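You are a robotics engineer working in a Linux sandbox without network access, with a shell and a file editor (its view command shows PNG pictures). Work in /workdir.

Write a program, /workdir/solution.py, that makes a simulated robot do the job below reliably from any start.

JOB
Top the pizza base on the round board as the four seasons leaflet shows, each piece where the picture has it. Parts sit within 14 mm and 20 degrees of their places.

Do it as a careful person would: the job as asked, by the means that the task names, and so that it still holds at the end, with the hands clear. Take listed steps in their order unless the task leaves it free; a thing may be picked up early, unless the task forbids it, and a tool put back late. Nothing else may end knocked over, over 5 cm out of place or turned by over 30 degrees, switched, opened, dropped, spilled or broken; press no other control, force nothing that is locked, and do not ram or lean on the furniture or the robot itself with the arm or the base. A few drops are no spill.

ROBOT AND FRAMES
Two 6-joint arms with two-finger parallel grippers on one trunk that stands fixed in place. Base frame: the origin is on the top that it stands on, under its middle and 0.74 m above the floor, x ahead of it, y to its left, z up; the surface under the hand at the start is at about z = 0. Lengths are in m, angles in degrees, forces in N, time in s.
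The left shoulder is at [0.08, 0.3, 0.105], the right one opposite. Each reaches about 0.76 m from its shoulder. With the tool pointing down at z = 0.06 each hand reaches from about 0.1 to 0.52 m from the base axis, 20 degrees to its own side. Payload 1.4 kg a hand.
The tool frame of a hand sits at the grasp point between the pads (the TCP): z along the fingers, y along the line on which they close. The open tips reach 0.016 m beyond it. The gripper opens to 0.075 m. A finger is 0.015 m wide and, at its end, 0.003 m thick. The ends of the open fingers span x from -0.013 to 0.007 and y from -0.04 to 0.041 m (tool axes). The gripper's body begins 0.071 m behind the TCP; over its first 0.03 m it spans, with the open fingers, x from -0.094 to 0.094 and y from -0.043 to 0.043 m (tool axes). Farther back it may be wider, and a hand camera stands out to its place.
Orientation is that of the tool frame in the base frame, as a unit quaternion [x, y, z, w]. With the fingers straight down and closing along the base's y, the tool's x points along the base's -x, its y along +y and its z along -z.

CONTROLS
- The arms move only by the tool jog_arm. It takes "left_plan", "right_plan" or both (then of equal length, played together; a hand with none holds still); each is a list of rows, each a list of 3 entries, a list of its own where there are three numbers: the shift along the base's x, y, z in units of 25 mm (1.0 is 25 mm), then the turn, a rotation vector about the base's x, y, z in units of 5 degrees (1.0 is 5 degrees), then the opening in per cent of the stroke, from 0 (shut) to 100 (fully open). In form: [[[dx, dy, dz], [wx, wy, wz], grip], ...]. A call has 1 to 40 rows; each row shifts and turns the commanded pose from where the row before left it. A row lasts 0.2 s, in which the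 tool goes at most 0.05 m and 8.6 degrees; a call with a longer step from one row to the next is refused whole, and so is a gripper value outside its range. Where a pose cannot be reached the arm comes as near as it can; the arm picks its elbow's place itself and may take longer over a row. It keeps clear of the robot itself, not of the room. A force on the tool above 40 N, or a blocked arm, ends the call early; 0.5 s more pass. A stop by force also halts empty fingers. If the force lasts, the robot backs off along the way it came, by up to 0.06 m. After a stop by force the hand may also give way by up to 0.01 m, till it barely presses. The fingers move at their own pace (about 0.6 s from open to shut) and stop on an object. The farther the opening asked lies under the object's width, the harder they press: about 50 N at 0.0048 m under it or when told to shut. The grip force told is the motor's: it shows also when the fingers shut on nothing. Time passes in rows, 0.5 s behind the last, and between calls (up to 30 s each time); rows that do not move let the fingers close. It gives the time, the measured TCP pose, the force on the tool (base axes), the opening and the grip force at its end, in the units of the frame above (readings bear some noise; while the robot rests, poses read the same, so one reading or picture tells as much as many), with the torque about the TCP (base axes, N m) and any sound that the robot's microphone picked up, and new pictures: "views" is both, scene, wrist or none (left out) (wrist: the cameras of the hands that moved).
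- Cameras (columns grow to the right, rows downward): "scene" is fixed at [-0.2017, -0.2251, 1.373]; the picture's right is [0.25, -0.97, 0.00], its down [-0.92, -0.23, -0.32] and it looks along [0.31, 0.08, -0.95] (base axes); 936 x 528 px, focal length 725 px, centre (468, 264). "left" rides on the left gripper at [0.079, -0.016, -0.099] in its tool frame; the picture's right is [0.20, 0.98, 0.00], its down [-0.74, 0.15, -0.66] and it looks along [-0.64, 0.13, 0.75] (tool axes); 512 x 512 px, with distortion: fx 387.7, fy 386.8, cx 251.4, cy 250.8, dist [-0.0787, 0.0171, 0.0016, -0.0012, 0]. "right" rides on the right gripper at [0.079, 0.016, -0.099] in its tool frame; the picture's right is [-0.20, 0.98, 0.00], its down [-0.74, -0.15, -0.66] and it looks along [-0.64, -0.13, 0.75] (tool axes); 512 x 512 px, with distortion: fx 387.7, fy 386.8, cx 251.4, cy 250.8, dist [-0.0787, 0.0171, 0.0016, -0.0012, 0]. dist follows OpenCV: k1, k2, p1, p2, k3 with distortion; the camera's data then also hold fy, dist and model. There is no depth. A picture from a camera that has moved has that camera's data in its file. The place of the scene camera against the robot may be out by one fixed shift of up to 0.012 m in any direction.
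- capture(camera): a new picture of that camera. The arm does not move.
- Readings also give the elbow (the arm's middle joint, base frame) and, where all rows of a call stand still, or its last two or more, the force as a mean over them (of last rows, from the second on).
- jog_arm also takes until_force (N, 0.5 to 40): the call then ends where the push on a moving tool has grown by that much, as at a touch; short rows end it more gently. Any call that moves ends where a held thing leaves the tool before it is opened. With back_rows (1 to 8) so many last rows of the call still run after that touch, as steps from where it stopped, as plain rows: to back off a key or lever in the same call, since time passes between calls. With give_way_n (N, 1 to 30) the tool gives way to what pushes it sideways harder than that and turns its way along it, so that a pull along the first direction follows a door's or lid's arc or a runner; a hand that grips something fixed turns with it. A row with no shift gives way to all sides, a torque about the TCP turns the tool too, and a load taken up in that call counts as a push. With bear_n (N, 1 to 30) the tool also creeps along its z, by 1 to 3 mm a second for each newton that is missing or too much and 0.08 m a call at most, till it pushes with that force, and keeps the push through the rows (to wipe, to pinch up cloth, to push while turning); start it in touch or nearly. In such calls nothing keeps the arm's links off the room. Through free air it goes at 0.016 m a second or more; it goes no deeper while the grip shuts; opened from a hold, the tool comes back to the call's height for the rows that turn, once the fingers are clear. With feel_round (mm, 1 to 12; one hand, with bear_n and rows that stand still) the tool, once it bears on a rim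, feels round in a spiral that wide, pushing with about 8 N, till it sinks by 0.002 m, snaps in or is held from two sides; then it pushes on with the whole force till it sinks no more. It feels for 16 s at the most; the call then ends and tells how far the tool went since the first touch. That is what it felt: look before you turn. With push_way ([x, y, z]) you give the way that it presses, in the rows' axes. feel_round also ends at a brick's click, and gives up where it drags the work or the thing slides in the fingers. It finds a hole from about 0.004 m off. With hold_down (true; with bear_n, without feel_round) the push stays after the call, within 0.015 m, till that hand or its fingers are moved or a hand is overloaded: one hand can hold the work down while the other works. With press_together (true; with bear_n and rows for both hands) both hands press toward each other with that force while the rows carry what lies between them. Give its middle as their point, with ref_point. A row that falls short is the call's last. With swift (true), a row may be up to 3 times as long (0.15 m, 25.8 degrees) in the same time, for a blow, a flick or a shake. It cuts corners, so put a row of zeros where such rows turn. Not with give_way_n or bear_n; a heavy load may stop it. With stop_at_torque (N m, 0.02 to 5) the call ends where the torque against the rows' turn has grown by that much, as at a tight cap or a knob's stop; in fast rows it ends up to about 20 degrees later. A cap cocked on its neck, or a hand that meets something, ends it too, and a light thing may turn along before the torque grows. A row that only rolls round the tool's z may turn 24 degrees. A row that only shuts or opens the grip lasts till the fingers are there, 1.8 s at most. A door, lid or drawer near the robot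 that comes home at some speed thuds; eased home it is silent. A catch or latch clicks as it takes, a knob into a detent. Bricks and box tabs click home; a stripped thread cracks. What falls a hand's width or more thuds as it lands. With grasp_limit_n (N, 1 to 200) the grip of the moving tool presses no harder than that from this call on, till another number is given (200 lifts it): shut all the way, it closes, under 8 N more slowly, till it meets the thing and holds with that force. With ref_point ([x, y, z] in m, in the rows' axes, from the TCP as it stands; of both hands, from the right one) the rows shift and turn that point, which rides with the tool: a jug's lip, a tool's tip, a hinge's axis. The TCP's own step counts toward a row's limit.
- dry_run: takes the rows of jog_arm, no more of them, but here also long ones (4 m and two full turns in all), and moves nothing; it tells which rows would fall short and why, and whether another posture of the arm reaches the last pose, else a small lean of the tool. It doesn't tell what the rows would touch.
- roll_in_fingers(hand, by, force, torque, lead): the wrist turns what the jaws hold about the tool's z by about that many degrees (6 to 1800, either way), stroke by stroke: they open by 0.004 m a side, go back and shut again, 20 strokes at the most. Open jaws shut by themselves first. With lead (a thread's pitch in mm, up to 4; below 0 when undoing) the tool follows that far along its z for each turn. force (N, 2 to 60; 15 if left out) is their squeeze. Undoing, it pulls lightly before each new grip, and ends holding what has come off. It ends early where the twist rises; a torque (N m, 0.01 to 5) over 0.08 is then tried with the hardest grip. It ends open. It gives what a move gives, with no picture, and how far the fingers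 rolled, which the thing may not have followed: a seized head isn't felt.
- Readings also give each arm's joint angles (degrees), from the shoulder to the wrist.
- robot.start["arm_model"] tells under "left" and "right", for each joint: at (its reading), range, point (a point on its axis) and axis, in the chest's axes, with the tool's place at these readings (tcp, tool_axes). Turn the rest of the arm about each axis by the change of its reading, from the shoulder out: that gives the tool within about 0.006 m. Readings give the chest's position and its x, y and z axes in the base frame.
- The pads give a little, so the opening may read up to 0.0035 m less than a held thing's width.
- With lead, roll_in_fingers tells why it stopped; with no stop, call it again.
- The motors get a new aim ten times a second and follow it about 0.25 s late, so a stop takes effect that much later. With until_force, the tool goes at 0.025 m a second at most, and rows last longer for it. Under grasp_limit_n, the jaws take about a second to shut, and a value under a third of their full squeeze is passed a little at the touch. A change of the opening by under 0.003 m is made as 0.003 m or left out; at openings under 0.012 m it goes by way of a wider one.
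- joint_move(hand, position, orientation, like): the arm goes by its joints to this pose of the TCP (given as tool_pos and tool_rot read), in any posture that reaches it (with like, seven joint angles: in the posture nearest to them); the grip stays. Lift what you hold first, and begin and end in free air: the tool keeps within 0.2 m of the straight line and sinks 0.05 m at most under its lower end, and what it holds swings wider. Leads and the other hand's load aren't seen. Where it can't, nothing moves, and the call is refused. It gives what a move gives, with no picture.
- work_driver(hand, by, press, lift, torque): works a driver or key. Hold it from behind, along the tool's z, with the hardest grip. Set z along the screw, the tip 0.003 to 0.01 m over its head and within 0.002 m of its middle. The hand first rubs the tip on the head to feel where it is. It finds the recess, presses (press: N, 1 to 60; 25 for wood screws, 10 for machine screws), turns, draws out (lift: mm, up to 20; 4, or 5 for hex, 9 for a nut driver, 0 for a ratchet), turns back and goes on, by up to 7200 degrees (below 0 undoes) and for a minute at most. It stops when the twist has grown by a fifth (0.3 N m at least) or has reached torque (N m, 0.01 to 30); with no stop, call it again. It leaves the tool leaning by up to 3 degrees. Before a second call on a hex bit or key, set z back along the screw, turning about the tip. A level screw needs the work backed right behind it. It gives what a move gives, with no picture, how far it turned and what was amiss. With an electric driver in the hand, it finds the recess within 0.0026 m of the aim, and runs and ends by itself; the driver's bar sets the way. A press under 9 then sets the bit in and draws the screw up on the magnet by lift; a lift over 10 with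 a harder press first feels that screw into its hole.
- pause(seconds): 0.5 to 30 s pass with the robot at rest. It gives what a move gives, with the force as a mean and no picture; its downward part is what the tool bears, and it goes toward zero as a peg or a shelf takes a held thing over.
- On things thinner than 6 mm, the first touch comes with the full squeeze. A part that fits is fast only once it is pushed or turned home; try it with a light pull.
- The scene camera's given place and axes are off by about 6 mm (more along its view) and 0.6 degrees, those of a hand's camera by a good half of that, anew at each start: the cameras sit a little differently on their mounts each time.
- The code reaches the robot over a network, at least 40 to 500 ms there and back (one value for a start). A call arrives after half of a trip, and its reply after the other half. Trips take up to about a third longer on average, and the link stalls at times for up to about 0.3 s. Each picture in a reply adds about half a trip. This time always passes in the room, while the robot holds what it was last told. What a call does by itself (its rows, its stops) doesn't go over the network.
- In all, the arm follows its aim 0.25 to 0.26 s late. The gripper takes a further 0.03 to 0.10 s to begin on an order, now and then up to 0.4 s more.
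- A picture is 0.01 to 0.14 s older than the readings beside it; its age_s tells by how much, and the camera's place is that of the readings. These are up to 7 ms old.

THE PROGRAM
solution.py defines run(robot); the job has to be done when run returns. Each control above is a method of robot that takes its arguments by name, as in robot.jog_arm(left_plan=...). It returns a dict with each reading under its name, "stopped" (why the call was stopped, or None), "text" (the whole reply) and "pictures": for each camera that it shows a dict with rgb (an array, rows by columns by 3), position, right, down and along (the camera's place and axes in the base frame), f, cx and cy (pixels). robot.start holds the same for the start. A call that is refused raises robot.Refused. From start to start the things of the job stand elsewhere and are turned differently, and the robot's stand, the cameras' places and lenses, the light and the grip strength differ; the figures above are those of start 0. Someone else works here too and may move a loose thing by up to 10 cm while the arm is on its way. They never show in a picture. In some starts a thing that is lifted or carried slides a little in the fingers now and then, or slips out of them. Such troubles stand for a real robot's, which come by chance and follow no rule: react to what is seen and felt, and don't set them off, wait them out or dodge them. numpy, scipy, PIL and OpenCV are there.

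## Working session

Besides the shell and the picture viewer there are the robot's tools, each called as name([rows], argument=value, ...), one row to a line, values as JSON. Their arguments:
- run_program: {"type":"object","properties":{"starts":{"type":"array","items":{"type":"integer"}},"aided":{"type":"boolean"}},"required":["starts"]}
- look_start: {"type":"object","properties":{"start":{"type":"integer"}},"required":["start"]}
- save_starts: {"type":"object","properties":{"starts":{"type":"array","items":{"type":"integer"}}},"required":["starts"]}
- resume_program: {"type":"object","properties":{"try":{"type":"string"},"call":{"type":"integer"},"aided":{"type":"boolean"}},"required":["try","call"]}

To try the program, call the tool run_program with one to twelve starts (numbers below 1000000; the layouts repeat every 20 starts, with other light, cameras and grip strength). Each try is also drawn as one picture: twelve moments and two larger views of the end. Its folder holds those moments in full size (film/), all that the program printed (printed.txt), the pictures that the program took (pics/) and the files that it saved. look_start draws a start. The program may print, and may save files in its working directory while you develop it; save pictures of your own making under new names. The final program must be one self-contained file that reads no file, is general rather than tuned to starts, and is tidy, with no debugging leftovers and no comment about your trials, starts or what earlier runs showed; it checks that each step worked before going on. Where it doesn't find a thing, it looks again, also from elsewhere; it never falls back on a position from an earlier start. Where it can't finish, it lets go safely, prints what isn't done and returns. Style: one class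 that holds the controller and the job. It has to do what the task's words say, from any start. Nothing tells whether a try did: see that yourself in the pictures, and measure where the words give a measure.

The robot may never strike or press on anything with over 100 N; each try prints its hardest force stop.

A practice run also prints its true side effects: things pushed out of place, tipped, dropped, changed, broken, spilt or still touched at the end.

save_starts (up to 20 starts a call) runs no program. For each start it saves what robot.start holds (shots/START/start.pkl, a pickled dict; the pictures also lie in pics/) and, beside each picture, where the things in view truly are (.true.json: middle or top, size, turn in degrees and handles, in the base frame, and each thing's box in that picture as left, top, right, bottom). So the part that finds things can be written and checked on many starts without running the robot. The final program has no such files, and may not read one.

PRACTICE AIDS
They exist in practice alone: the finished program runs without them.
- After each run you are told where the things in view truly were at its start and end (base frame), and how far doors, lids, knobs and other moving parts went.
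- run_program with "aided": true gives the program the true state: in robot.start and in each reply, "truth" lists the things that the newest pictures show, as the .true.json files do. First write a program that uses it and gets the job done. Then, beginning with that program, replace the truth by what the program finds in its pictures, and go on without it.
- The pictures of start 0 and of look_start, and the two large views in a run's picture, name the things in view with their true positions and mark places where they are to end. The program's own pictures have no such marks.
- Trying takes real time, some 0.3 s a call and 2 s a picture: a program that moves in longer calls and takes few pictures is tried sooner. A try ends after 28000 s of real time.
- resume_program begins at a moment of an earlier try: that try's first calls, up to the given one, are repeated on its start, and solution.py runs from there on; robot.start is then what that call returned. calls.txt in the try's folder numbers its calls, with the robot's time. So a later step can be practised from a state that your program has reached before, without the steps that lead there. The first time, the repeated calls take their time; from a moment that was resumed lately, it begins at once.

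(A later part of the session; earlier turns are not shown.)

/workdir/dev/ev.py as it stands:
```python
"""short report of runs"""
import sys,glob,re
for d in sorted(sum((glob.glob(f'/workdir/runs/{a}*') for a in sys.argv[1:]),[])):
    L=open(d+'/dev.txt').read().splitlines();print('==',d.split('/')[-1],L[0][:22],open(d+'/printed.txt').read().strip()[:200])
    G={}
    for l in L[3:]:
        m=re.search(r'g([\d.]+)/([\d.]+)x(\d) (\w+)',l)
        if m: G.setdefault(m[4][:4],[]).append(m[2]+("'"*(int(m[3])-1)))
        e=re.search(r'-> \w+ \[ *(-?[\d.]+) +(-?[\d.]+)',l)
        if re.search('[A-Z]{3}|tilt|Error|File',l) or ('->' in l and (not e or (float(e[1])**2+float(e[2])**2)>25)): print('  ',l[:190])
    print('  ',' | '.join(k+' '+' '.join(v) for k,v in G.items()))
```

```bash
cd /workdir; ls; ls dev; wc -l dev/core.py; cd dev; python ev.py 025 | head -150
```

```text
dev
pics
runs
shots
solution.py
start0
tmp
__pycache__
a1.py
a10.py
a2.py
a3.py
a4.py
a5.py
a6.py
a7.py
a8.py
a9.py
b1.py
b2.py
b3.py
b4.py
b5.py
b6.py
bench.py
bench2.py
build.sh
c1.py
c2.py
c3.py
col.py
col2.py
core.py
dets.py
devcfg.py
ev.py
held.py
lib.py
mont.py
off.py
plan.py
rec.py
tail.py
tail1.py
x.py
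1064 dev/core.py
== 025_start14 60 cal [386.  -3.] 771 The pizza is topped.
   85   FORGET pepper [310.4 370.4]
   85   FORGET pepper [310.4 370.4]
   85   PICK FAILED 0.0276
   85 [83]  pepper left  [310. 370.] 5.0 [20. 89. -0.] ->
   85   SEARCH pepper
   87   SEARCHED True
   262 STOPPED stopped in row 3 (right hand): the held thing left the tool; the commanded pose is now the measured one
   299 STOPPED stopped in row 3 (left hand): the held thing left the tool; the commanded pose is now the measured one
   405 END [] [386.6  -4. ] 0.3 18 cpu 53
   mozz 2.8' | pepp 3.0 4.5' 4.3' 4.3' | toma 3.0' 3.4 3.0 | cour 3.8' 3.0 3.8 | mush 3.5 2.4' 3.1' | oliv 3.7 2.5 4.3 5.0
== 025_start15 60 cal [ 397. -102.] 6 The pizza is topped.
   63   FORGET mozzarella [ 265.3 -448.7]
   63   FORGET mozzarella [ 265.3 -448.7]
   63   PICK FAILED 0.05
   63 [61]  mozzarella right  [ 265. -449.] 0.3 [  5. -36.  30.] ->
   63   SEARCH mozzarella
   65   SEARCHED True
   75 STOPPED stopped in row 3 (right hand): the held thing left the tool; the commanded pose is now the measured one
   210 [193] g30.6/3.4x2 tomato left RELAY [479. 215.] 3.9 [ 10. -11. -35.] -> toma [-0.2  0.4] 1.21
   238 STOPPED stopped in row 3 (right hand): the held thing left the tool; the commanded pose is now the measured one
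   330 STOPPED stopped in row 3 (left hand): the held thing left the tool; the commanded pose is now the measured one
   418 END [] [ 397.5 -101.2] 0.0 18 cpu 56
   mozz 4.8' | pepp 3.1 4.1' 4.0 4.1' | toma 2.7 2.6 3.4' 3.6 | cour 3.7 4.2 3.0' | mush 2.5' 2.9 3.0 | oliv 2.7 3.1 3.9' 2.3
== 025_start16 60 cal [384.   3.] 774 The pizza is topped.
   62   FORGET mozzarella [376.9 236.9]
   62   FORGET mozzarella [376.9 236.9]
   62   PICK FAILED 0.05
   62 [61]  mozzarella left  [377. 237.] 0.8 [ 10. -11. -43.] ->
   406 END [] [384.7   3. ] -0.3 18 cpu 52
   mozz 3.1' | pepp 4.2 4.0' 3.8' 4.4' | toma 2.9 2.4 3.9' | cour 3.1' 3.5 3.6 | mush 3.4' 2.6' 2.9 | oliv 3.6' 4.1 2.4 5.0
== 025_start17 60 cal [333.  -1.] 775 The pizza is topped.
   118 [99] g12.6/4.3x2 pepper left  [200. 372.] 3.2 [ 15.  90. -90.] -> pepp [ 0.1 -5.3] 1.12
   198 STOPPED stopped in row 3 (left hand): the held thing left the tool; the commanded pose is now the measured one
   233 STOPPED stopped in row 6 (right hand): the held thing left the tool; the commanded pose is now the measured one
   399 END [] [333.2  -1.5] 0.1 18 cpu 53
   mozz 3.1' | pepp 4.1 4.3' 4.3' 4.2' | toma 2.7' 3.6 3.7 | cour 3.1 4.0 2.5 | mush 4.0 3.6' 3.3' | oliv 3.2 2.7 3.7 3.8'
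== 025_start19 60 cal [ 390. -151.] 7 The pizza is topped.
   213 [194] g30.2/3.0x2 tomato left RELAY [471. 165.] 2.9 [ 10. -18. -44.] -> toma [0.1 0.6] 1.24
   238 STOPPED stopped in row 3 (right hand): the held thing left the tool; the commanded pose is now the measured one
   311 STOPPED stopped in row 3 (left hand): the held thing left the tool; the commanded pose is now the measured one
   413 END [] [ 390.1 -150.1] 0.0 18 cpu 54
   mozz 2.2 | pepp 2.3 4.4' 4.3' 4.1' | toma 2.5 3.0' 3.0' 3.4 | cour 3.0 5.9 3.7' | mush 2.6 2.9 3.1 | oliv 2.9 4.7 2.1 3.0
== 025_start20 60 cal [ 347. -103.] 8 The pizza is topped.
   121 [99] g12.9/4.2x2 pepper right  [217. 157.] 3.2 [15. 90. 90.] -> pepp [0.8 5.3] 1.08
   219 STOPPED stopped in row 3 (right hand): the held thing left the tool; the commanded pose is now the measured one
   273 STOPPED stopped in row 3 (left hand): the held thing left the tool; the commanded pose is now the measured one
   317   FORGET olive [ 293.3 -392.3]
   331   SEARCH olive
   335   SEARCHED True
   392 END [] [ 346.9 -101.9] 0.1 18 cpu 52
   mozz 2.1 | pepp 3.8' 4.2' 2.3 4.2 | toma 2.7 3.0' 2.7' | cour 2.5 3.5 4.2 | mush 2.4' 3.0 3.3 | oliv 2.8 2.2 4.1 4.5
== 025_start21 64 cal [342.  -2.] 763 The pizza is topped.
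   139 STOPPED stopped in row 3 (left hand): the force on the tool changed by as much as was asked; the commanded pose now lies on the row's line, as far along as the tool got
   144   FORGET pepper [265.2 256.8]
   144   FORGET pepper [265.2 256.8]
   144   PICK FAILED 0.0277
   144 [143]  pepper left  [265. 257.] 2.8 [  0. -90. -90.] ->
   144   SEARCH pepper
   146   SEARCHED True
   243 STOPPED stopped in row 3 (right hand): the held thing left the tool; the commanded pose is now the measured one
   386 STOPPED stopped in row 3 (right hand): the held thing left the tool; the commanded pose is now the measured one
   405 END [] [342.5  -2.5] 0.5 18 cpu 54
   mozz 3.1' | pepp 4.8' 4.4' 4.6' 2.1 | toma 3.0' 3.6 3.6 | cour 2.3 4.4 5.0 | mush 2.6 2.4 2.7' | oliv 3.9' 3.2 3.5 3.5
== 025_start22 60 cal [ 347. -101.] 7 The pizza is topped.
   80   FORGET pepper [271.  157.4]
   80   FORGET pepper [271.  157.4]
   80   PICK FAILED 0.0274
   80 [79]  pepper right  [271. 157.] 3.5 [20. 90.  0.] ->
   210 STOPPED stopped in row 2 (left hand): the force on the tool changed by as much as was asked; the commanded pose now lies on the row's line, as far along as the tool got
   238 STOPPED stopped in row 3 (right hand): the held thing left the tool; the commanded pose is now the measured one
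   309 STOPPED stopped in row 3 (left hand): the held thing left the tool; the commanded pose is now the measured one
   399 END [] [347.4 -99.7] -0.1 18 cpu 52
   mozz 2.1 | pepp 4.2' 4.3' 3.5 4.3' | toma 3.2 2.5 3.3' | cour 3.0 3.4 4.5 | mush 2.8' 3.1 3.7 | oliv 2.6 4.1 3.2 2.5
== 025_start23 60 cal [344.   2.] 760 The pizza is topped.
   197 STOPPED stopped in row 3 (left hand): the held thing left the tool; the commanded pose is now the measured one
   266 STOPPED stopped in row 3 (left hand): the held thing left the tool; the commanded pose is now the measured one
   285 STOPPED stopped in row 3 (left hand): the held thing left the tool; the commanded pose is now the measured one
   395 END [] [343.6   1.9] -0.3 18 cpu 53
   mozz 3.0 | pepp 2.9 3.4' 3.7' 4.1' | toma 3.4' 3.3 4.2 | cour 2.4 4.6 4.7 | mush 3.6 3.5' 3.0' | oliv 3.7' 2.4 2.9 2.7
== 025_start24 60 cal [393.  45.] 768 The pizza is topped.
   70 STOPPED stopped in row 3 (right hand): the held thing left the tool; the commanded pose is now the measured one
   210   FORGET courgette [ 432.2 -278.8]
   210   FORGET courgette [ 432.2 -278.8]
   210   PICK FAILED 0.0459
   210 [208]  courgette right  [ 432. -279.] 3.2 [15.  3. 39.] ->
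   399 END [] [394.1  45.7] -0.3 18 cpu 52
   mozz 3.1' | pepp 2.7 4.0' 3.9' 4.2' | toma 3.6' 2.3 5.0 | cour 4.8 5.7 5.0 | mush 2.6 2.8' 2.8 | oliv 2.4 2.7 4.1' 5.7
== 025_start25 70 cal [358. -98.] 696 The pizza is topped.
   87   SEARCH pepper
   134   SEARCHED True
   293 STOPPED stopped in row 3 (right hand): the held thing left the tool; the commanded pose is now the measured one
   364 STOPPED stopped in row 3 (left hand): the held thing left the tool; the commanded pose is now the measured one
   449 END [] [358.6 -97.6] -0.1 18 cpu 60
   mozz 2.6 | pepp 2.6 4.8 3.3 4.3' | toma 2.6 2.5 3.8' | cour 3.4 4.4 4.5 | mush 2.6' 3.4 4.5 | oliv 3.2 3.3 2.9 3.4
== 025_start26 60 cal [326.   2.] 775 The pizza is topped.
   71 STOPPED stopped in row 3 (right hand): the held thing left the tool; the commanded pose is now the measured one
   257 STOPPED stopped in row 3 (right hand): the held thing left the tool; the commanded pose is now the measured one
   269   FORGET mushroom [327.9 318.1]
   269   FORGET mushroom [327.9 318.1]
   269   PICK FAILED 0.0467
   269 [267]  mushroom left  [328. 318.] 1.0 [  5.   4. -49.] ->
   269   SEARCH mushroom
   271   SEARCHED True
   278 STOPPED stopped in row 3 (left hand): the held thing left the tool; the commanded pose is now the measured one
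   404 END [] [326.1   1.8] -0.1 18 cpu 56
   mozz 3.4' | pepp 3.7' 4.0' 4.1' 3.7' | toma 3.2' 3.8 3.5 | cour 4.3 2.6 2.9 | mush 2.9 2.7' 3.7' | oliv 3.4' 2.1 3.1 2.6
```

```bash
cd /workdir; sed -n 1,420p dev/core.py
```

```text
"""Tops a pizza base with the four seasons pattern, guided by the two hand cameras.

The arms' readings are off by millimetres and degrees, so the program first works out each arm's
errors from overlapping pictures. It then keeps a list of the pieces that it has seen and carries
one at a time, in the leaflet's order, till a piece has been seen sitting on every place.

A stance is (x, y, z, yaw, tilt) of a tool; a spot is (x, y, z, yaw) of a piece's underside.
"""
from collections import Counter
from itertools import combinations, product
from types import SimpleNamespace as Record

import cv2
import numpy as np
from scipy.optimize import least_squares, linear_sum_assignment
from scipy.spatial.transform import Rotation

# The leaflet's steps in their order: for each kind, x, y and yaw from the middle of the pizza.
TRIO = [(0.0424, 0.0424), (0.093, 0.046), (0.046, 0.093)]
QUARTET = [(0.0367, 0.0367), (0.078, 0.035), (0.035, 0.078), (0.077, 0.077)]
RECIPE = {"mozzarella": [(0.0, 0.0, 0.0)],
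          "pepper": [(0.076, 0.0, 0.0), (0.0, -0.076, np.pi / 2),
                     (-0.076, 0.0, 0.0), (0.0, 0.076, np.pi / 2)],
          "tomato": [(x, y, 0.0) for x, y in TRIO],
          "courgette": [(x, -y, 0.0) for x, y in TRIO],
          "mushroom": [(-x, y, 0.0) for x, y in TRIO],
          "olive": [(-x, -y, 0.0) for x, y in QUARTET]}
NEAR_ENOUGH, STRAIGHT_ENOUGH = 0.008, np.radians(10)

TRAY_Z, SAUCE_Z, CRUST_Z, CARRY_Z = 0.004, 0.017, 0.028, 0.052
SAUCE_RADIUS, PIZZA_RADIUS, BOARD_RADIUS = 0.128, 0.148, 0.165

HANDS = ("right", "left")
JOINTS = [0, 1, 3, 4, 5, 6]
ELBOW, WRIST = 2, 3
# Kept from both ends of the joints' ranges; a stretched arm magnifies its errors.
MARGINS = np.radians([[5, 5, 32, 5, 5, 6], [5, 5, 20, 6, 5, 6]])
STROKE, LEAST_STEP = 0.075, 0.0024
GRIP_FORCE, TOUCH_FORCE = 2.0, 8.0
TILTS = np.radians([0, 5, 10, 15, 20, 25])
# A finger in cross-sections from the tip back: tool z, least and greatest tool x, thickness.
FINGER = np.array([[0.016, -0.007, 0.003, 0.003], [0.000, -0.013, 0.004, 0.006],
                   [-0.012, -0.022, 0.004, 0.009], [-0.036, -0.060, 0.004, 0.018],
                   [-0.052, -0.090, 0.004, 0.024], [-0.064, -0.090, 0.004, 0.024]])
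BODY = np.array([[x, y, -0.071] for x in (-0.094, 0.05, 0.094) for y in (-0.043, 0.0, 0.043)])
# The left hand's camera and the corners of its rail, which have to stay this far from the arm's foot.
BULGES = np.array([[0.087, -0.018, -0.129]] + [[x, y, -0.055] for x in (-0.05, 0.0) for y in (-0.057, 0.057)])
FOOT_ROOM = 0.068

# The errors of an arm, and their likely sizes.
OFFSETS, SAG, FOOT, MOUNT = (slice(first, first + 6) for first in range(0, 24, 6))
ARM_ERROR = np.r_[0.012, 0.015, 0.02, 0.04, 0.04, 0.04, [0.025] * 6,
                  0.01, 0.004, 0.005, 0.008, 0.02, 0.0, [0.003] * 3, [0.006] * 3]
# Likely size of what these leave unexplained in one picture: shift and turn of the tool.
PLAY = np.repeat([0.0005, 0.002], 3)

# Looks at the pizza: aim short of its middle, height, turn towards the arm's own side, tilt.
PIZZA_LOOKS = [(0.00, 0.10, -70, 15), (0.02, 0.08, -30, 5), (0.06, 0.16, 0, 20), (0.02, 0.08, 0, 25),
               (0.10, 0.10, 0, 28), (0.04, 0.09, 30, 0), (0.00, 0.10, 70, 15)]
# Looks beside the board: x and outward y from the pizza's middle, height, turn, tilt.
TRAY_LOOKS = [(0.00, 0.17, 0.12, 60, 20), (-0.10, 0.22, 0.12, 10, 10), (0.04, 0.25, 0.10, -10, 20),
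              (0.04, 0.40, 0.11, 0, 15), (-0.03, 0.33, 0.09, -40, 5), (-0.10, 0.40, 0.14, 0, 5),
              (-0.13, 0.31, 0.09, 0, 15)]
MAP_STEP, MAP_HALF = 0.0007, 0.16
CLOSE_SIGHT, FAR_SIGHT = 0.21, 0.34


# ------------------------------------------------------------------ geometry

def rigid(shift, turn):
    """4 x 4 transforms from shifts and rotation vectors (single or stacked)."""
    shift = np.asarray(shift, float)
    out = np.zeros(shift.shape[:-1] + (4, 4))
    out[..., :3, :3] = Rotation.from_rotvec(turn).as_matrix()
    out[..., :3, 3], out[..., 3, 3] = shift, 1.0
    return out


def apply(transform, points):
    return points @ np.swapaxes(transform[..., :3, :3], -1, -2) + transform[..., None, :3, 3]


def difference(start, end):
    """Shifts and rotation vectors, in base axes, that lead from poses to others."""
    turn = end[:, :3, :3] @ np.swapaxes(start[:, :3, :3], 1, 2)
    return np.hstack([end[:, :3, 3] - start[:, :3, 3], Rotation.from_matrix(turn).as_rotvec()])


def unit(vectors):
    return vectors / (np.linalg.norm(vectors, axis=-1, keepdims=True) + 1e-12)


def heading(angle):
    return np.stack([np.cos(angle), np.sin(angle)], -1)


def bearing(way):
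    return np.arctan2(way[..., 1], way[..., 0])


def distance(one, other):
    """Distance as seen from above."""
    return np.linalg.norm(one[..., :2] - other[..., :2], axis=-1)


def wrap(angle, period=2 * np.pi):
    return (angle + period / 2) % period - period / 2


def at_height(places, z):
    return np.c_[places, np.full(len(places), z)]


def raised(stance, height):
    return stance + np.array([0, 0, height, 0, 0])


def tool_poses(stances):
    """Poses for stances: the fingers point down and lean by tilt towards yaw."""
    turns = Rotation.from_euler("ZY", np.c_[stances[:, 3], np.pi - stances[:, 4]])
    return rigid(stances[:, :3], turns.as_rotvec())


def stance_of(pose):
    yaw = np.arctan2(-pose[0, 1], pose[1, 1])
    return np.r_[pose[:3, 3], yaw, np.arctan2(pose[:2, 2] @ heading(yaw), -pose[2, 2])]


def finger_sections(gap):
    """Corners of both fingers in the tool frame, as [finger, section, corner, xyz]."""
    return np.array([[[[x, side * (gap / 2 + out), z] for x in (back, front) for out in (0, thick)]
                      for z, back, front, thick in FINGER] for side in (-1, 1)])


def tip_points(gap):
    return np.array([[0.003, side * (gap / 2 + 0.001), 0.016] for side in (-1, 1)])


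# ------------------------------------------------------------------ kinematics

def make_arm(model, chest):
    """An arm's chain of joints, with ranges that leave room for its errors, and its state."""
    limits = np.radians(model["range"])[JOINTS]
    turn = Rotation.from_matrix(np.transpose(model["tool_axes"])).as_rotvec()
    chain = Record(axes=unit(np.array(model["axis"])[JOINTS]), points=np.array(model["point"])[JOINTS] + chest,
                   zero=np.radians(model["at"])[JOINTS], tool=rigid(np.add(model["tcp"], chest), turn))
    return Record(chain=chain, foot=chain.points[0, :2], error=np.zeros(len(ARM_ERROR)),
                  low=limits[:, 0] + MARGINS[0], high=limits[:, 1] - MARGINS[1],
                  tips=None, opening=STROKE, blocked=[])


def true_chain(chain, error):
    """The chain as it stands with these errors of its foot and its joints."""
    foot = rigid(error[FOOT][:3], error[FOOT][3:])
    foot[:3, 3] += chain.points[0] - foot[:3, :3] @ chain.points[0]
    return Record(axes=chain.axes @ foot[:3, :3].T, points=apply(foot, chain.points),
                  zero=chain.zero - error[OFFSETS], tool=foot @ chain.tool)


def forward(chain, joints):
    """Tool poses and Jacobians for stacked joint angles."""
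    link = np.tile(np.eye(4), (len(joints), 1, 1))
    axes, points = [], []
    for axis, point, angle in zip(chain.axes, chain.points, (joints - chain.zero).T):
        axes.append(link[:, :3, :3] @ axis)
        points.append(link[:, :3, :3] @ point + link[:, :3, 3])
        step = rigid(np.zeros((len(angle), 3)), np.outer(angle, axis))
        step[:, :3, 3] = point - step[:, :3, :3] @ point
        link = link @ step
    poses, axes, points = link @ chain.tool, np.stack(axes, 1), np.stack(points, 1)
    speeds = np.cross(axes, poses[:, None, :3, 3] - points)
    return poses, np.concatenate([speeds, axes], 2).transpose(0, 2, 1)


def inverse(arm, poses):
    """Joint readings for stacked true tool poses, and whether each pose is reached."""
    chain, weight = true_chain(arm.chain, arm.error), np.repeat([1.0, 0.2], 3)
    joints = np.tile(np.radians([0, 25, 80, 60, 90, 0]), (len(poses), 1))
    joints[:, 0] = bearing(poses[:, :2, 3] - arm.foot) * np.sign(chain.axes[0, 2])
    for _ in range(20):
        reached, jacobian = forward(chain, joints)
        miss, jacobian = difference(reached, poses) * weight, jacobian * weight[:, None]
        if np.abs(miss).max() < 5e-5:
            break
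        back = jacobian.transpose(0, 2, 1)
        step = np.linalg.solve(back @ jacobian + 1e-4 * np.eye(6), back @ miss[..., None])[..., 0]
        step /= np.maximum(1.0, np.abs(step).max(1, keepdims=True) / 0.5)
        joints = np.clip(joints + step, arm.low, arm.high)
    return joints, np.linalg.norm(miss, axis=1) < 3e-4


def correction(chain, error, joints):
    """Transforms that turn tool poses as read, at these joint readings, into true ones."""
    read, jacobian = forward(chain, joints)
    true = forward(true_chain(chain, error), joints - error[SAG] * jacobian[:, 2])[0]
    return true @ np.linalg.inv(read)


def remount(error):
    return rigid(error[MOUNT][:3], error[MOUNT][3:])


# ------------------------------------------------------------------ pictures

def project(view, points, camera=None):
    """Pixels of points; far outside the picture for points that the lens can't see."""
    local = apply(np.linalg.inv(view.camera if camera is None else camera), points)
    x, y = np.moveaxis(local[..., :2] / np.maximum(local[..., 2:], 1e-3), -1, 0)
    k1, k2, p1, p2 = view.dist[:4]
    r2 = np.minimum(x * x + y * y, 2.0)
    gain = 1 + k1 * r2 + k2 * r2 * r2 + 2 * p1 * y + 2 * p2 * x
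    bent = np.stack([x * gain + p2 * r2, y * gain + p1 * r2], -1)
    return np.where(local[..., 2:] > 1e-3, bent * np.diag(view.lens)[:2] + view.lens[:2, 2], -1e3)


def rays(view, pixels):
    flat = cv2.undistortPoints(np.reshape(pixels, (-1, 1, 2)).astype(float), view.lens, view.dist)
    return at_height(flat[:, 0], 1.0)


def on_plane(camera, directions, z):
    """Where rays, given in the camera's axes, meet the level plane at height z."""
    ways = np.einsum("...ij,...j->...i", camera[..., :3, :3], directions)
    origin = camera[..., :3, 3]
    return origin + ways * ((z - origin[..., 2]) / np.minimum(ways[..., 2], -0.05))[..., None]


def sample(image, pixels):
    """Values of an image at stacked pixels, zero outside it."""
    grid = np.reshape(pixels, (-1, pixels.shape[-2], 2)).astype(np.float32)
    return cv2.remap(image, grid, None, cv2.INTER_LINEAR).reshape(pixels.shape[:-1] + image.shape[2:])


def smooth(image, width):
    return cv2.GaussianBlur(image, (0, 0), width)


def disc(radius):
    return cv2.getStructuringElement(cv2.MORPH_ELLIPSE, (2 * radius + 1,) * 2)


def largest_blob(mask):
    count, labels, stats, _ = cv2.connectedComponentsWithStats(mask.astype(np.uint8))
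    return labels == (1 + stats[1:, 4].argmax() if count > 1 else -1)


def hue(rgb):
    """0 for red to 1 for yellow, whatever the shading."""
    return (rgb[..., 1] - rgb[..., 2]) / np.maximum(rgb[..., 0] - rgb[..., 2] + 5, 5)


def free_mask(view, margin):
    """Pixels that the gripper doesn't hide."""
    hidden = np.zeros(view.rgb.shape[:2], np.uint8)
    for finger in project(view, finger_sections(view.gap), view.mount):
        for pair in zip(finger, finger[1:]):
            cv2.fillConvexPoly(hidden, cv2.convexHull(np.vstack(pair).astype(np.int32)), 1)
    hidden[int(0.82 * len(hidden)):] = 1
    return 1 - cv2.dilate(hidden, disc(margin))


def find_tips(views):
    """Pixels of both open fingertips: the ends of what stays dark before the sauce."""
    colour = np.max([view.rgb[..., 0] - view.rgb[..., 2] for view in views], 0)
    view, found = views[0], []
    for tip in tip_points(view.gap):
        guess, root = project(view, np.array([tip, tip - [0, 0, 0.01]]), view.mount)
        left, top = guess.astype(int) - 40
        patch = colour[top:top + 80, left:left + 80]
        dark, bright = np.percentile(patch, [8, 70])
        if bright < dark + 30:
            return None
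        pixels = np.argwhere(largest_blob(patch < 0.6 * dark + 0.4 * bright))[:, ::-1] + [left, top]
        reach = pixels @ unit(guess - root)
        found.append(pixels[reach > reach.max() - 1.5].mean(0))
        if distance(found[-1], guess) > 32:
            return None
    return Record(view=view, pixels=np.array(found))


# ------------------------------------------------------------------ the sauce

def sauce_mask(view):
    red = (view.rgb[..., 0] > 1.45 * view.rgb[..., 1]) & (view.rgb[..., 0] > 50)
    mask = (red & (hue(view.rgb) < 0.5)).astype(np.uint8) & view.free
    return cv2.morphologyEx(mask, cv2.MORPH_CLOSE, disc(2))


def ground_grid(middle, half, step):
    line = np.arange(-half, half + step / 2, step)
    x, y = np.meshgrid(middle[0] + line, middle[1] + line)
    return np.dstack([x, y, np.full_like(x, SAUCE_Z)])


def find_sauce(views, middle, half, step):
    """Middle of the disc of sauce that the views show, and how much of such a disc they show."""
    grid = ground_grid(middle, half, step)
    sauce, seen = np.zeros((2,) + grid.shape[:2], np.float32)
    for view in views:
        pixels = project(view, grid)
        steep = distance(grid, view.camera[:3, 3]) < 3.3 * view.camera[2, 3]
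        sauce += sample(sauce_mask(view), pixels) * steep
        seen += sample(view.free, pixels) * steep
    vote = np.where(seen > 0, np.where(sauce > 0.3 * seen, 1, -1), 0).astype(np.float32)
    radius = distance(ground_grid((0, 0), MAP_HALF, step), np.zeros(2))
    model = np.clip((SAUCE_RADIUS - radius) / 0.01, -1, 1) * (radius < PIZZA_RADIUS)
    fit = cv2.filter2D(vote, -1, model / np.abs(model).sum(), borderType=cv2.BORDER_CONSTANT)
    best = np.unravel_index(fit.argmax(), fit.shape)
    return grid[best][:2], fit[best]


def sauce_texture(view, middle):
    """The speckles of the sauce as seen from straight above, and where they are seen."""
    pixels = project(view, ground_grid(middle, MAP_HALF, MAP_STEP))
    seen = largest_blob(cv2.erode(sample(sauce_mask(view), pixels), disc(4))).astype(np.float32)
    tone = sample(hue(view.rgb), pixels) * seen
    return (tone - smooth(tone, 14) / (smooth(seen, 14) + 1e-6)) * seen, seen


def speckles(texture, seen, middle):
    """Features of a sauce texture: their places and their descriptors."""
    image = np.clip(128 + 600 * texture, 0, 255).astype(np.uint8)
    mask = cv2.erode((seen > 0).astype(np.uint8), disc(3))
    keys, codes = cv2.SIFT_create(contrastThreshold=0.02).detectAndCompute(image, mask)
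    places = np.reshape([key.pt for key in keys], (-1, 2)) * MAP_STEP - MAP_HALF + middle
    return Record(places=places, codes=codes)


def match_speckles(one, other, tolerance):
    """Places of the speckles that two sets share, and the plane motion from one to the other."""
    if min(len(one.places), len(other.places)) < 12:
        return None
    pairs = np.array([(best.queryIdx, best.trainIdx) for best, second in
                      cv2.BFMatcher().knnMatch(one.codes, other.codes, 2)
                      if best.distance < 0.75 * second.distance])
    if len(pairs) < 12:
        return None
    first, second = one.places[pairs[:, 0]], other.places[pairs[:, 1]]
    motion, good = cv2.estimateAffinePartial2D(first, second, ransacReprojThreshold=tolerance)
    good = good[:, 0] > 0
    if good.sum() < 12 or abs(np.hypot(*motion[:, 0]) - 1) > 0.3:
        return None
    return Record(places=(first[good], second[good]), motion=motion)


# ------------------------------------------------------------------ the pieces

def shape(foot, radius, widest, top, height, held, length=0.0):
    """A piece as a profile of (radius, height), turned about the vertical and drawn out by length.

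    held is what the fingers read when they hold it lightly.
    """
    rising, falling = np.sin(np.linspace(0, np.pi / 2, 7)), np.cos(np.linspace(0, np.pi / 2, 7))
    profile = np.vstack([np.c_[foot + (radius - foot) * rising, widest * (1 - falling)],
                         np.c_[top + (radius - top) * falling, widest + (height - widest) * rising]])
    angles, along = np.arange(32) * np.pi / 16, np.zeros(32)
    if length:
        side, end = np.linspace(-1, 1, 10), np.radians([-40, -15, -5, 5, 15, 40])
        angles = np.r_[[np.pi / 2] * 10, [-np.pi / 2] * 10, end, end + np.pi]
        along = np.r_[side, side, [1] * 6, [-1] * 6] * length / 2
    return Record(profile=profile, radius=radius, widest=widest, height=height, length=length, held=held,
                  angles=angles, along=along)


SHAPES = {"mozzarella": shape(0.008, 0.018, 0.010, 0.005, 0.025, held=0.0351),
          "pepper": shape(0.0044, 0.0066, 0.006, 0.0035, 0.012, held=0.0129, length=0.066),
          "tomato": shape(0.014, 0.016, 0.006, 0.001, 0.020, held=0.0309),
          "courgette": shape(0.015, 0.0155, 0.007, 0.015, 0.015, held=0.0308),
          "mushroom": shape(0.012, 0.0167, 0.008, 0.002, 0.018, held=0.0317),
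          "olive": shape(0.005, 0.0103, 0.010, 0.001, 0.021, held=0.0200)}


def room_beside(piece, points):
    """Level distance of points from the side of a piece."""
    form, axis = SHAPES[piece.kind], heading(piece.spot[3])
    along = np.clip((points[..., :2] - piece.spot[:2]) @ axis, -form.length / 2, form.length / 2)
    return distance(points, piece.spot[:2] + along[..., None] * axis) - form.radius


def spine(kind, spot):
    return spot[:2] + np.linspace(-0.5, 0.5, 9)[:, None] * SHAPES[kind].length * heading(spot[3])


def room_between(piece, kind, spot):
    """Level distance between the sides of a piece and of another one at this spot."""
    return room_beside(piece, spine(kind, spot)).min() - SHAPES[kind].radius


def grip_stance(kind, spot, yaw, tilt):
    """Stances that put the pads at the widest part of a piece, the tips just off its support."""
    widest = SHAPES[kind].widest
    z = max(0.0025, widest - 0.006) + 0.016 * np.cos(tilt) + 0.003 * np.sin(tilt)
    ahead = (z - widest) * np.tan(tilt) + 0.002 / np.cos(tilt)
    yaw, tilt, z, ahead = np.broadcast_arrays(yaw, tilt, z, ahead)
    place = spot[:2] - heading(yaw) * ahead[..., None]
    return np.concatenate([place, np.stack([spot[2] + z, yaw, tilt], -1)], -1)


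def hover_stance(kind, spot, yaw, tilt):
    return grip_stance(kind, np.r_[spot[:2], CARRY_Z], yaw, tilt)


def outline(view, form, spots):
    """Pixels and directions of the outlines that a piece would have at these spots."""
    sight = unit(spots[:, :3] + [0, 0, form.height / 2] - view.camera[:3, 3])[:, None]
    axis = at_height(heading(spots[:, 3]), 0.0)[:, None]
    across = unit(np.cross(sight, axis))
    normal = np.cross(across, sight) * np.cos(form.angles)[:, None] + across * np.sin(form.angles)[:, None]
    level = np.linalg.norm(normal[..., :2], axis=2, keepdims=True) + 1e-9
    ring = form.profile[np.argmax(level * form.profile[:, 0] + normal[..., 2:] * form.profile[:, 1], 2)]
    points = np.concatenate([normal[..., :2] / level * ring[..., :1], ring[..., 1:]], 2)
    points += spots[:, None, :3] + axis * form.along[:, None]
    pixels = project(view, points)
    return pixels, unit(project(view, points + 0.001 * np.cross(normal, sight)) - pixels)


def edge_fields(rgb):
    """Colour edges as vectors at twice the gradient's angle, so that their sign doesn't count.

    The first field counts all clear edges alike; the second peaks where an edge is steepest.
```

```bash
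cd /workdir; sed -n 420,760p dev/core.py
```

```text
    The first field counts all clear edges alike; the second peaks where an edge is steepest.
    """
    light = smooth(rgb.mean(2), 6)[..., None] + 15
    dx, dy = (cv2.Sobel(rgb, -1, *order, scale=1 / 8) / light for order in ((1, 0), (0, 1)))
    xx, yy, xy = (dx * dx).sum(2), (dy * dy).sum(2), (dx * dy).sum(2)
    field, power = np.dstack([xx - yy, 2 * xy]), (xx + yy)[..., None] + 0.025 ** 2
    return smooth(field / power, 1.5), smooth(field / power ** 0.75, 0.7)


def outline_fit(view, field, form, spots):
    """How well edges follow the outline at each spot, and how much of the outline is in sight."""
    pixels, way = outline(view, form, spots)
    edge, seen = sample(field, pixels), sample(view.free, pixels)
    match = edge[..., 0] * (way[..., 1] ** 2 - way[..., 0] ** 2) - 2 * edge[..., 1] * way.prod(2)
    return (match * seen).sum(1) / np.maximum(seen.sum(1), 0.6 * len(form.angles)), seen.mean(1)


def colour_mask(rgb, kind):
    """Pixels that could belong to a piece of this kind, in any light."""
    red, green, blue = np.moveaxis(rgb, 2, 0)
    if kind == "tomato":
        return (red > 1.6 * green) & (hue(rgb) < 0.3)
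    if kind == "pepper":
        return (red > green) & (blue < np.where(red > 250, 0.75, 0.58) * green) & (hue(rgb) > 0.45)
    if kind == "courgette":
        return (red < 1.2 * green) & (blue < 0.85 * green) & (hue(rgb) > 0.66)
    if kind == "olive":
        light = rgb.max(2)
        return (light < 0.9 * cv2.blur(light, (81, 81))) & (red > 0.8 * green) & (blue > 0.4 * red)
    pale = (red > 0.93 * green) & (red < 1.5 * green) & (blue > 0.55 * green) & (blue < 1.03 * red)
    return pale & ((hue(rgb) < 0.72) | (blue > 0.8 * green))


def spots_at(view, form, pixels, floor, field):
    """Spots of pieces whose middles show at these pixels; a long one lies along the edges there."""
    sights = rays(view, pixels)
    z = floor(on_plane(view.camera, sights, SAUCE_Z + form.height / 2))
    middles = on_plane(view.camera, sights, z + form.height / 2)
    spots = np.c_[middles[:, :2], z, np.zeros(len(z))]
    if form.length:
        beside = pixels + heading(bearing(-sample(smooth(field, 12), pixels)) / 2)
        spots[:, 3] = bearing(on_plane(view.camera, rays(view, beside), middles[:, 2]) - middles)
    return spots[np.linalg.norm(middles - view.camera[:3, 3], axis=1) < FAR_SIGHT]


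def sharpen_spot(view, field, form, spot):
    """The spot nearby at which the outline fits best."""
    span, turns = (8, [-20, 0, 20]) if form.length else (3, [0])
    along, across, yaw = (grid.reshape(-1, 1) for grid in
                          np.meshgrid(np.arange(-span, span + 1), np.arange(-3, 4), turns))
    for step in (0.0012, 0.0012, 0.0006, 0.0002):
        shifts = along * heading(spot[3]) + across * heading(spot[3] + np.pi / 2)
        spots = spot + step * np.hstack([shifts, 0 * yaw, yaw])
        spot = spots[outline_fit(view, field, form, spots)[0].argmax()]
    return spot


def find_pieces(view, floor, expected=()):
    """The pieces in a view, sure ones and doubtful ones; floor gives the support's height."""
    clear, steep = edge_fields(view.rgb)
    found = []
    for kind, form in SHAPES.items():
        colour = colour_mask(view.rgb, kind).astype(np.float32) * view.free
        pixels = 4.0 * np.argwhere(cv2.blur(colour, (11, 11))[::4, ::4] > 0.6)[:, ::-1]
        spots = spots_at(view, form, pixels, floor, steep) if len(pixels) else []
        fits = outline_fit(view, clear, form, spots)[0] if len(spots) else np.zeros(1)
        guesses = [piece.spot for piece in expected if piece.kind == kind]
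        while fits.max() > 0.28:
            guesses.append(spots[fits.argmax()])
            fits[distance(spots, guesses[-1]) < form.radius + form.length / 3] = 0
        for guess in guesses:
            spot = sharpen_spot(view, steep, form, guess)
            fit, share = (value[0] for value in outline_fit(view, clear, form, spot[None]))
            rim = outline(view, form, spot[None])[0]
            inside = rim.mean(1) + (rim - rim.mean(1)) * np.reshape([0.3, 0.7], (2, 1, 1))
            tint = sample(colour, inside).sum() / max(sample(view.free, inside).sum(), 1)
            score = fit + 0.3 * tint
            if score > 0.66 and share > 0.6:
                found.append(Record(kind=kind, spot=spot, score=score, sure=score > 0.89 and share > 0.75,
                                    range=np.linalg.norm(spot[:3] - view.camera[:3, 3])))
    distinct = []
    for piece in sorted(found, key=lambda piece: -piece.score):
        if all(room_between(other, piece.kind, piece.spot) > -0.004 for other in distinct):
            distinct.append(piece)
    return distinct


def in_plain_sight(view, piece):
    rim = outline(view, SHAPES[piece.kind], piece.spot[None])[0]
    close = np.linalg.norm(piece.spot[:3] - view.camera[:3, 3]) < CLOSE_SIGHT
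    return close and sample(view.free, rim).mean() > 0.9


# ------------------------------------------------------------------ calibration

def link(views, pair, places, z):
    """Two view numbers, a ray in each to a point that both show, and that point's height."""
    out, back = (rays(views[number], project(views[number], np.array([[*place[:2], z]])))[0]
                 for number, place in zip(pair, places))
    return (*pair, out, back, z)


def sauce_links(views, middle):
    features = [speckles(*sauce_texture(view, middle), middle) for view in views]
    links = []
    for pair in combinations(range(len(views)), 2):
        match = match_speckles(features[pair[0]], features[pair[1]], 0.006)
        if match is not None:
            first, second = match.places
            some = np.linspace(0, len(first) - 1, 10).astype(int)
            links += [link(views, pair, both, SAUCE_Z) for both in zip(first[some], second[some])]
    return links


def piece_links(views, floor):
    found = [[piece for piece in find_pieces(view, floor) if piece.sure] for view in views]
    return [link(views, pair, (one.spot, other.spot), one.spot[2] + SHAPES[one.kind].height / 2)
            for pair in combinations(range(len(views)), 2)
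            for one, other in product(found[pair[0]], found[pair[1]])
            if one.kind == other.kind and distance(one.spot, other.spot) < 0.015]


def adjust(arms, views, links):
    """Both arms' errors, such that linked rays meet on their planes and the fingertips fit."""
    first, second, out, back, height = map(np.array, zip(*links))
    joints, tools, mounts, hands = (np.array([getattr(view, name) for view in views])
                                    for name in ("joints", "read_tool", "read_mount", "hand"))
    size = len(arms) * len(ARM_ERROR)

    def residuals(guess):
        play = guess[size:].reshape(-1, 6) * PLAY
        cameras, tip_misses = tools @ rigid(play[:, :3], play[:, 3:]) @ mounts, []
        for (hand, arm), error in zip(arms.items(), guess[:size].reshape(len(arms), -1) * ARM_ERROR):
            own, view = hands == hand, arm.tips.view
            cameras[own] = correction(arm.chain, error, joints[own]) @ cameras[own] @ remount(error)
            tips = project(view, tip_points(view.gap), view.read_mount @ remount(error))
            tip_misses.append((tips - arm.tips.pixels).ravel())
        points = on_plane(cameras[first], out, height) - cameras[second, :3, 3]
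        local = np.einsum("nji,nj->ni", cameras[second, :3, :3], points)
        miss = (local[:, :2] / local[:, 2:] - back[:, :2]).ravel() / 0.004
        return np.concatenate([guess, miss / (1 + (miss / 2) ** 2) ** 0.25] + tip_misses)

    fit = least_squares(residuals, np.zeros(size + 6 * len(views)), ftol=1e-4, max_nfev=30)
    return fit.x[:size].reshape(len(arms), -1) * ARM_ERROR


# ------------------------------------------------------------------ the job

class PizzaTopper:
    """Calibrates both arms on the pizza, then brings piece after piece to its place."""

    def __init__(self, robot):
        self.robot, self.reading = robot, robot.start
        self.arms = {hand: make_arm(robot.start["arm_model"][hand], robot.start["chest position"])
                     for hand in HANDS}
        self.middle, self.turn = None, 0.0  # how the pizza lies
        self.sauce = None                   # its speckles, in its own frame
        self.leaflet_x = np.inf             # the foot of the leaflet, which leans back from there
        self.pieces = []                    # the pieces, as last seen
        self.homes = []                     # the pieces, as they lay at first
        self.leads = []                     # where pieces went missing or were let go, latest first
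        self.tries = Counter()              # how often a piece was put on each place

    # -------------------------------------------------------------- moving

    def read_pose(self, hand):
        turn = Rotation.from_quat(self.reading[hand + "_tool_rot"]).as_rotvec()
        return rigid(self.reading[hand + "_tool_pos"], turn)

    def read_joints(self, hand):
        return np.radians(self.reading[hand + "_joint angles"])[JOINTS]

    def gap(self, hand):
        return self.reading[hand + "_finger_gap"]

    def stance(self, hand):
        """Where the tool truly is."""
        arm = self.arms[hand]
        return stance_of(correction(arm.chain, arm.error, self.read_joints(hand)[None])[0] @ self.read_pose(hand))

    def strain(self, hand, stances):
        """A cost that grows as the elbow nears straight, the wrist its end or the gripper the arm's foot.

        It is infinite for stances that are out of reach or touch the leaflet.
        """
        arm, poses = self.arms[hand], tool_poses(stances)
        joints, able = inverse(arm, poses)
        body = apply(poses, BODY)
        bulges = apply(np.array([poses, forward(arm.chain, joints)[0]]), BULGES * [1, np.sign(arm.foot[1]), 1])
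        true_room, read_room = distance(bulges, arm.foot).min(2) - FOOT_ROOM
        spare = np.array([joints[:, ELBOW] - arm.low[ELBOW],
                          arm.high[WRIST] - joints[:, WRIST] - max(arm.error[OFFSETS][WRIST], 0),
                          np.minimum(read_room, true_room + 0.01)])
        able &= (spare.min(0) > 0) & ((body[..., 0] - 0.5 * body[..., 2]).max(1) < self.leaflet_x)
        return np.where(able, np.dot([5, 8, 20], np.exp(-spare / [[0.09], [0.05], [0.005]])), np.inf)

    def within_reach(self, hand, stances, limit):
        """The stances, drawn in towards the arm's foot (or out from it) as far as is needed."""
        stances, foot = np.array(stances), self.arms[hand].foot
        ways = unit(stances[:, :2] - foot) * np.where(distance(stances, foot) > 0.25, -1, 1)[:, None]
        out = np.ones(len(stances), bool)
        for _ in range(40):
            out[out] = self.strain(hand, stances[out]) > limit
            if not out.any():
                break
            stances[out, :2] += 0.008 * ways[out]
        return stances

    def path_to(self, hand, goal, pace):
        """Stances, pace (m) apart at most, that swing round the arm's foot to the goal."""
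        foot, ends = self.arms[hand].foot, np.array([self.stance(hand), goal])
        swing = bearing(ends[:, :2] - foot)
        polar = np.c_[distance(ends, foot), swing, ends[:, 2], wrap(ends[:, 3] - swing), ends[:, 4]]
        change = polar[1] - polar[0]
        length = np.linalg.norm(change[:3] * [1, polar[:, 0].max(), 1])
        turn = np.hypot(change[1] + change[3], change[4])
        count = int(max(length / pace, turn / np.radians(7.5))) + 1
        reach, swing, z, yaw, tilt = (polar[0] + np.linspace(0, 1, count + 1)[1:, None] * change).T
        path = np.c_[foot + reach[:, None] * heading(swing), z, swing + yaw, tilt]
        if count > 1 and distance(*ends) > 0.02:
            path[:-1] = self.within_reach(hand, path[:-1], 8)
        return path

    def jog(self, hand, steps, **options):
        """Runs steps of shift and turn, then lets the arm settle; False if it was stopped."""
        grip = 100 * self.arms[hand].opening / STROKE
        rows = [[(step[:3] / 0.025).tolist(), (np.degrees(step[3:]) / 5).tolist(), grip]
                for step in np.vstack([steps, np.zeros((2, 6))])]
        self.reading = self.robot.jog_arm(**{hand + "_plan": rows}, **options)
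        return not self.reading["stopped"]

    def move(self, hand, goal, pace=0.03, **options):
        """Brings the true tool to a stance; False if it was stopped or didn't get near."""
        arm, poses = self.arms[hand], tool_poses(self.path_to(hand, goal, pace))
        poses = np.linalg.inv(correction(arm.chain, arm.error, inverse(arm, poses)[0])) @ poses
        steps = difference(np.concatenate([self.read_pose(hand)[None], poses[:-1]]), poses)
        parts = (np.linalg.norm(steps.reshape(-1, 2, 3), axis=2) / [0.048, 0.148]).max(1).astype(int) + 1
        steps = np.repeat(steps / parts[:, None], parts, 0)
        free = all(self.jog(hand, steps[first:first + 38], **options) for first in range(0, len(steps), 38))
        return free and np.linalg.norm((self.stance(hand) - goal)[:3]) < 0.015

    def lower(self, hand, goal):
        """Comes down to a stance in stages, each of which makes up for the lag of the last.

        A touch just above the goal ends the descent; one higher up has to show twice.
        """
        touches = 0
        for height in (0.028, 0.004, 0.0, 0.0, 0.0):
            touches += not self.move(hand, raised(goal, height), 0.012, until_force=TOUCH_FORCE)
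            miss = self.stance(hand) - goal
            there = abs(miss[2]) < 0.0008 and np.hypot(*miss[:2]) < 0.002
            if there or touches > (miss[2] > 0.004) or np.hypot(*miss[:2]) > 0.015:
                break
        if np.linalg.norm(miss[:3]) > 0.007:
            self.arms[hand].blocked.append(goal)
            return False
        return True

    def rise(self, hand):
        """Goes straight up till the fingertips, and a piece in them, clear all toppings."""
        stance = self.stance(hand)
        short = CARRY_Z + 0.02 - stance[2]
        return short < 0.006 or self.move(hand, raised(stance, short), 0.012)

    def set_fingers(self, hand, opening):
        self.arms[hand].opening = opening
        self.jog(hand, np.zeros((1, 6)))

    def park(self, hand):
        """Takes a hand out of the other's way, to its own side."""
        foot = self.arms[hand].foot
        swing = np.sign(foot[1]) * np.radians(15)
        goal = np.r_[foot + 0.2 * heading(swing), 0.12, swing, np.radians(10)]
        if distance(self.stance(hand), goal) > 0.03:
            self.rise(hand)
            self.move(hand, goal)

    def take_over(self, hand):
        self.park(HANDS[1 - HANDS.index(hand)])
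        self.rise(hand)

    # -------------------------------------------------------------- looking

    def picture(self, hand):
        """A picture of the hand's camera, with all that is needed to measure in it."""
        shot, tool = self.robot.capture(camera=hand)["pictures"][hand], self.read_pose(hand)
        axes = np.transpose([shot["right"], shot["down"], shot["along"]])
        camera = rigid(shot["position"], Rotation.from_matrix(axes).as_rotvec())
        view = Record(hand=hand, rgb=smooth(shot["rgb"].astype(np.float32), 0.8), dist=shot["dist"],
                      lens=np.array([[shot["f"], 0, shot["cx"]], [0, shot["fy"], shot["cy"]], [0, 0, 1]]),
                      gap=self.gap(hand), joints=self.read_joints(hand),
                      read_tool=tool, read_mount=np.linalg.inv(tool) @ camera)
        return self.correct_view(view)

    def correct_view(self, view):
        arm = self.arms[view.hand]
        view.mount = view.read_mount @ remount(arm.error)
        view.camera = correction(arm.chain, arm.error, view.joints[None])[0] @ view.read_tool @ view.mount
        view.free = free_mask(view, 5 if arm.error.any() else 20)
        return view

    def go_and_see(self, hand, point, height=0.1, turn=0.0, tilt=15.0):
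        """A picture of a point of the table, turned by some degrees from the arm's own direction."""
        self.take_over(hand)
        out = point[:2] - self.arms[hand].foot
        yaw, tilt = bearing(out) + np.radians(turn), min(tilt, np.interp(np.hypot(*out), (0.12, 0.3), (-8, 30)))
        place = point[:2] - heading(yaw) * height * np.tan(np.radians(tilt + 8))
        self.arms[hand].opening = STROKE
        self.move(hand, self.within_reach(hand, [np.r_[place, height, yaw, np.radians(tilt)]], 2)[0])
        return self.picture(hand)

    def nearer_hand(self, point):
        return min(HANDS, key=lambda hand: distance(point, self.arms[hand].foot))

    def on_pizza(self, points):
        return distance(points, self.middle) < PIZZA_RADIUS

    def floor(self, points):
        return np.where(self.on_pizza(points), SAUCE_Z, TRAY_Z)

    def find_pizza(self):
        """Sweeps the table, from its middle outwards, till a disc of sauce shows."""
        for hand in HANDS:
            foot, views = self.arms[hand].foot, []
            for reach, swing in product((0.4, 0.25), np.radians([35, 10, 60, -15, -40])):
                point = foot + reach * heading(-np.sign(foot[1]) * swing)
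                views.append(self.go_and_see(hand, point, 0.13, tilt=20))
                middle, share = find_sauce(views, (0.35, 0.0), 0.6, 0.005)
                if share > 0.55:
                    self.middle, self.leaflet_x = middle, middle[0] + PIZZA_RADIUS - 0.01
                    return
        raise RuntimeError("no pizza base was found")

    def survey(self, hand):
        """Overlapping pictures of the pizza and of the table on the hand's side of it."""
        arm = self.arms[hand]
        side, inward = np.sign(arm.foot[1]), unit(arm.foot - self.middle)
        views = []
        for shift in (0.0, 0.04):
            views += [self.go_and_see(hand, self.middle + (back + shift) * inward, height, turn * side, tilt)
                      for back, height, turn, tilt in PIZZA_LOOKS]
```

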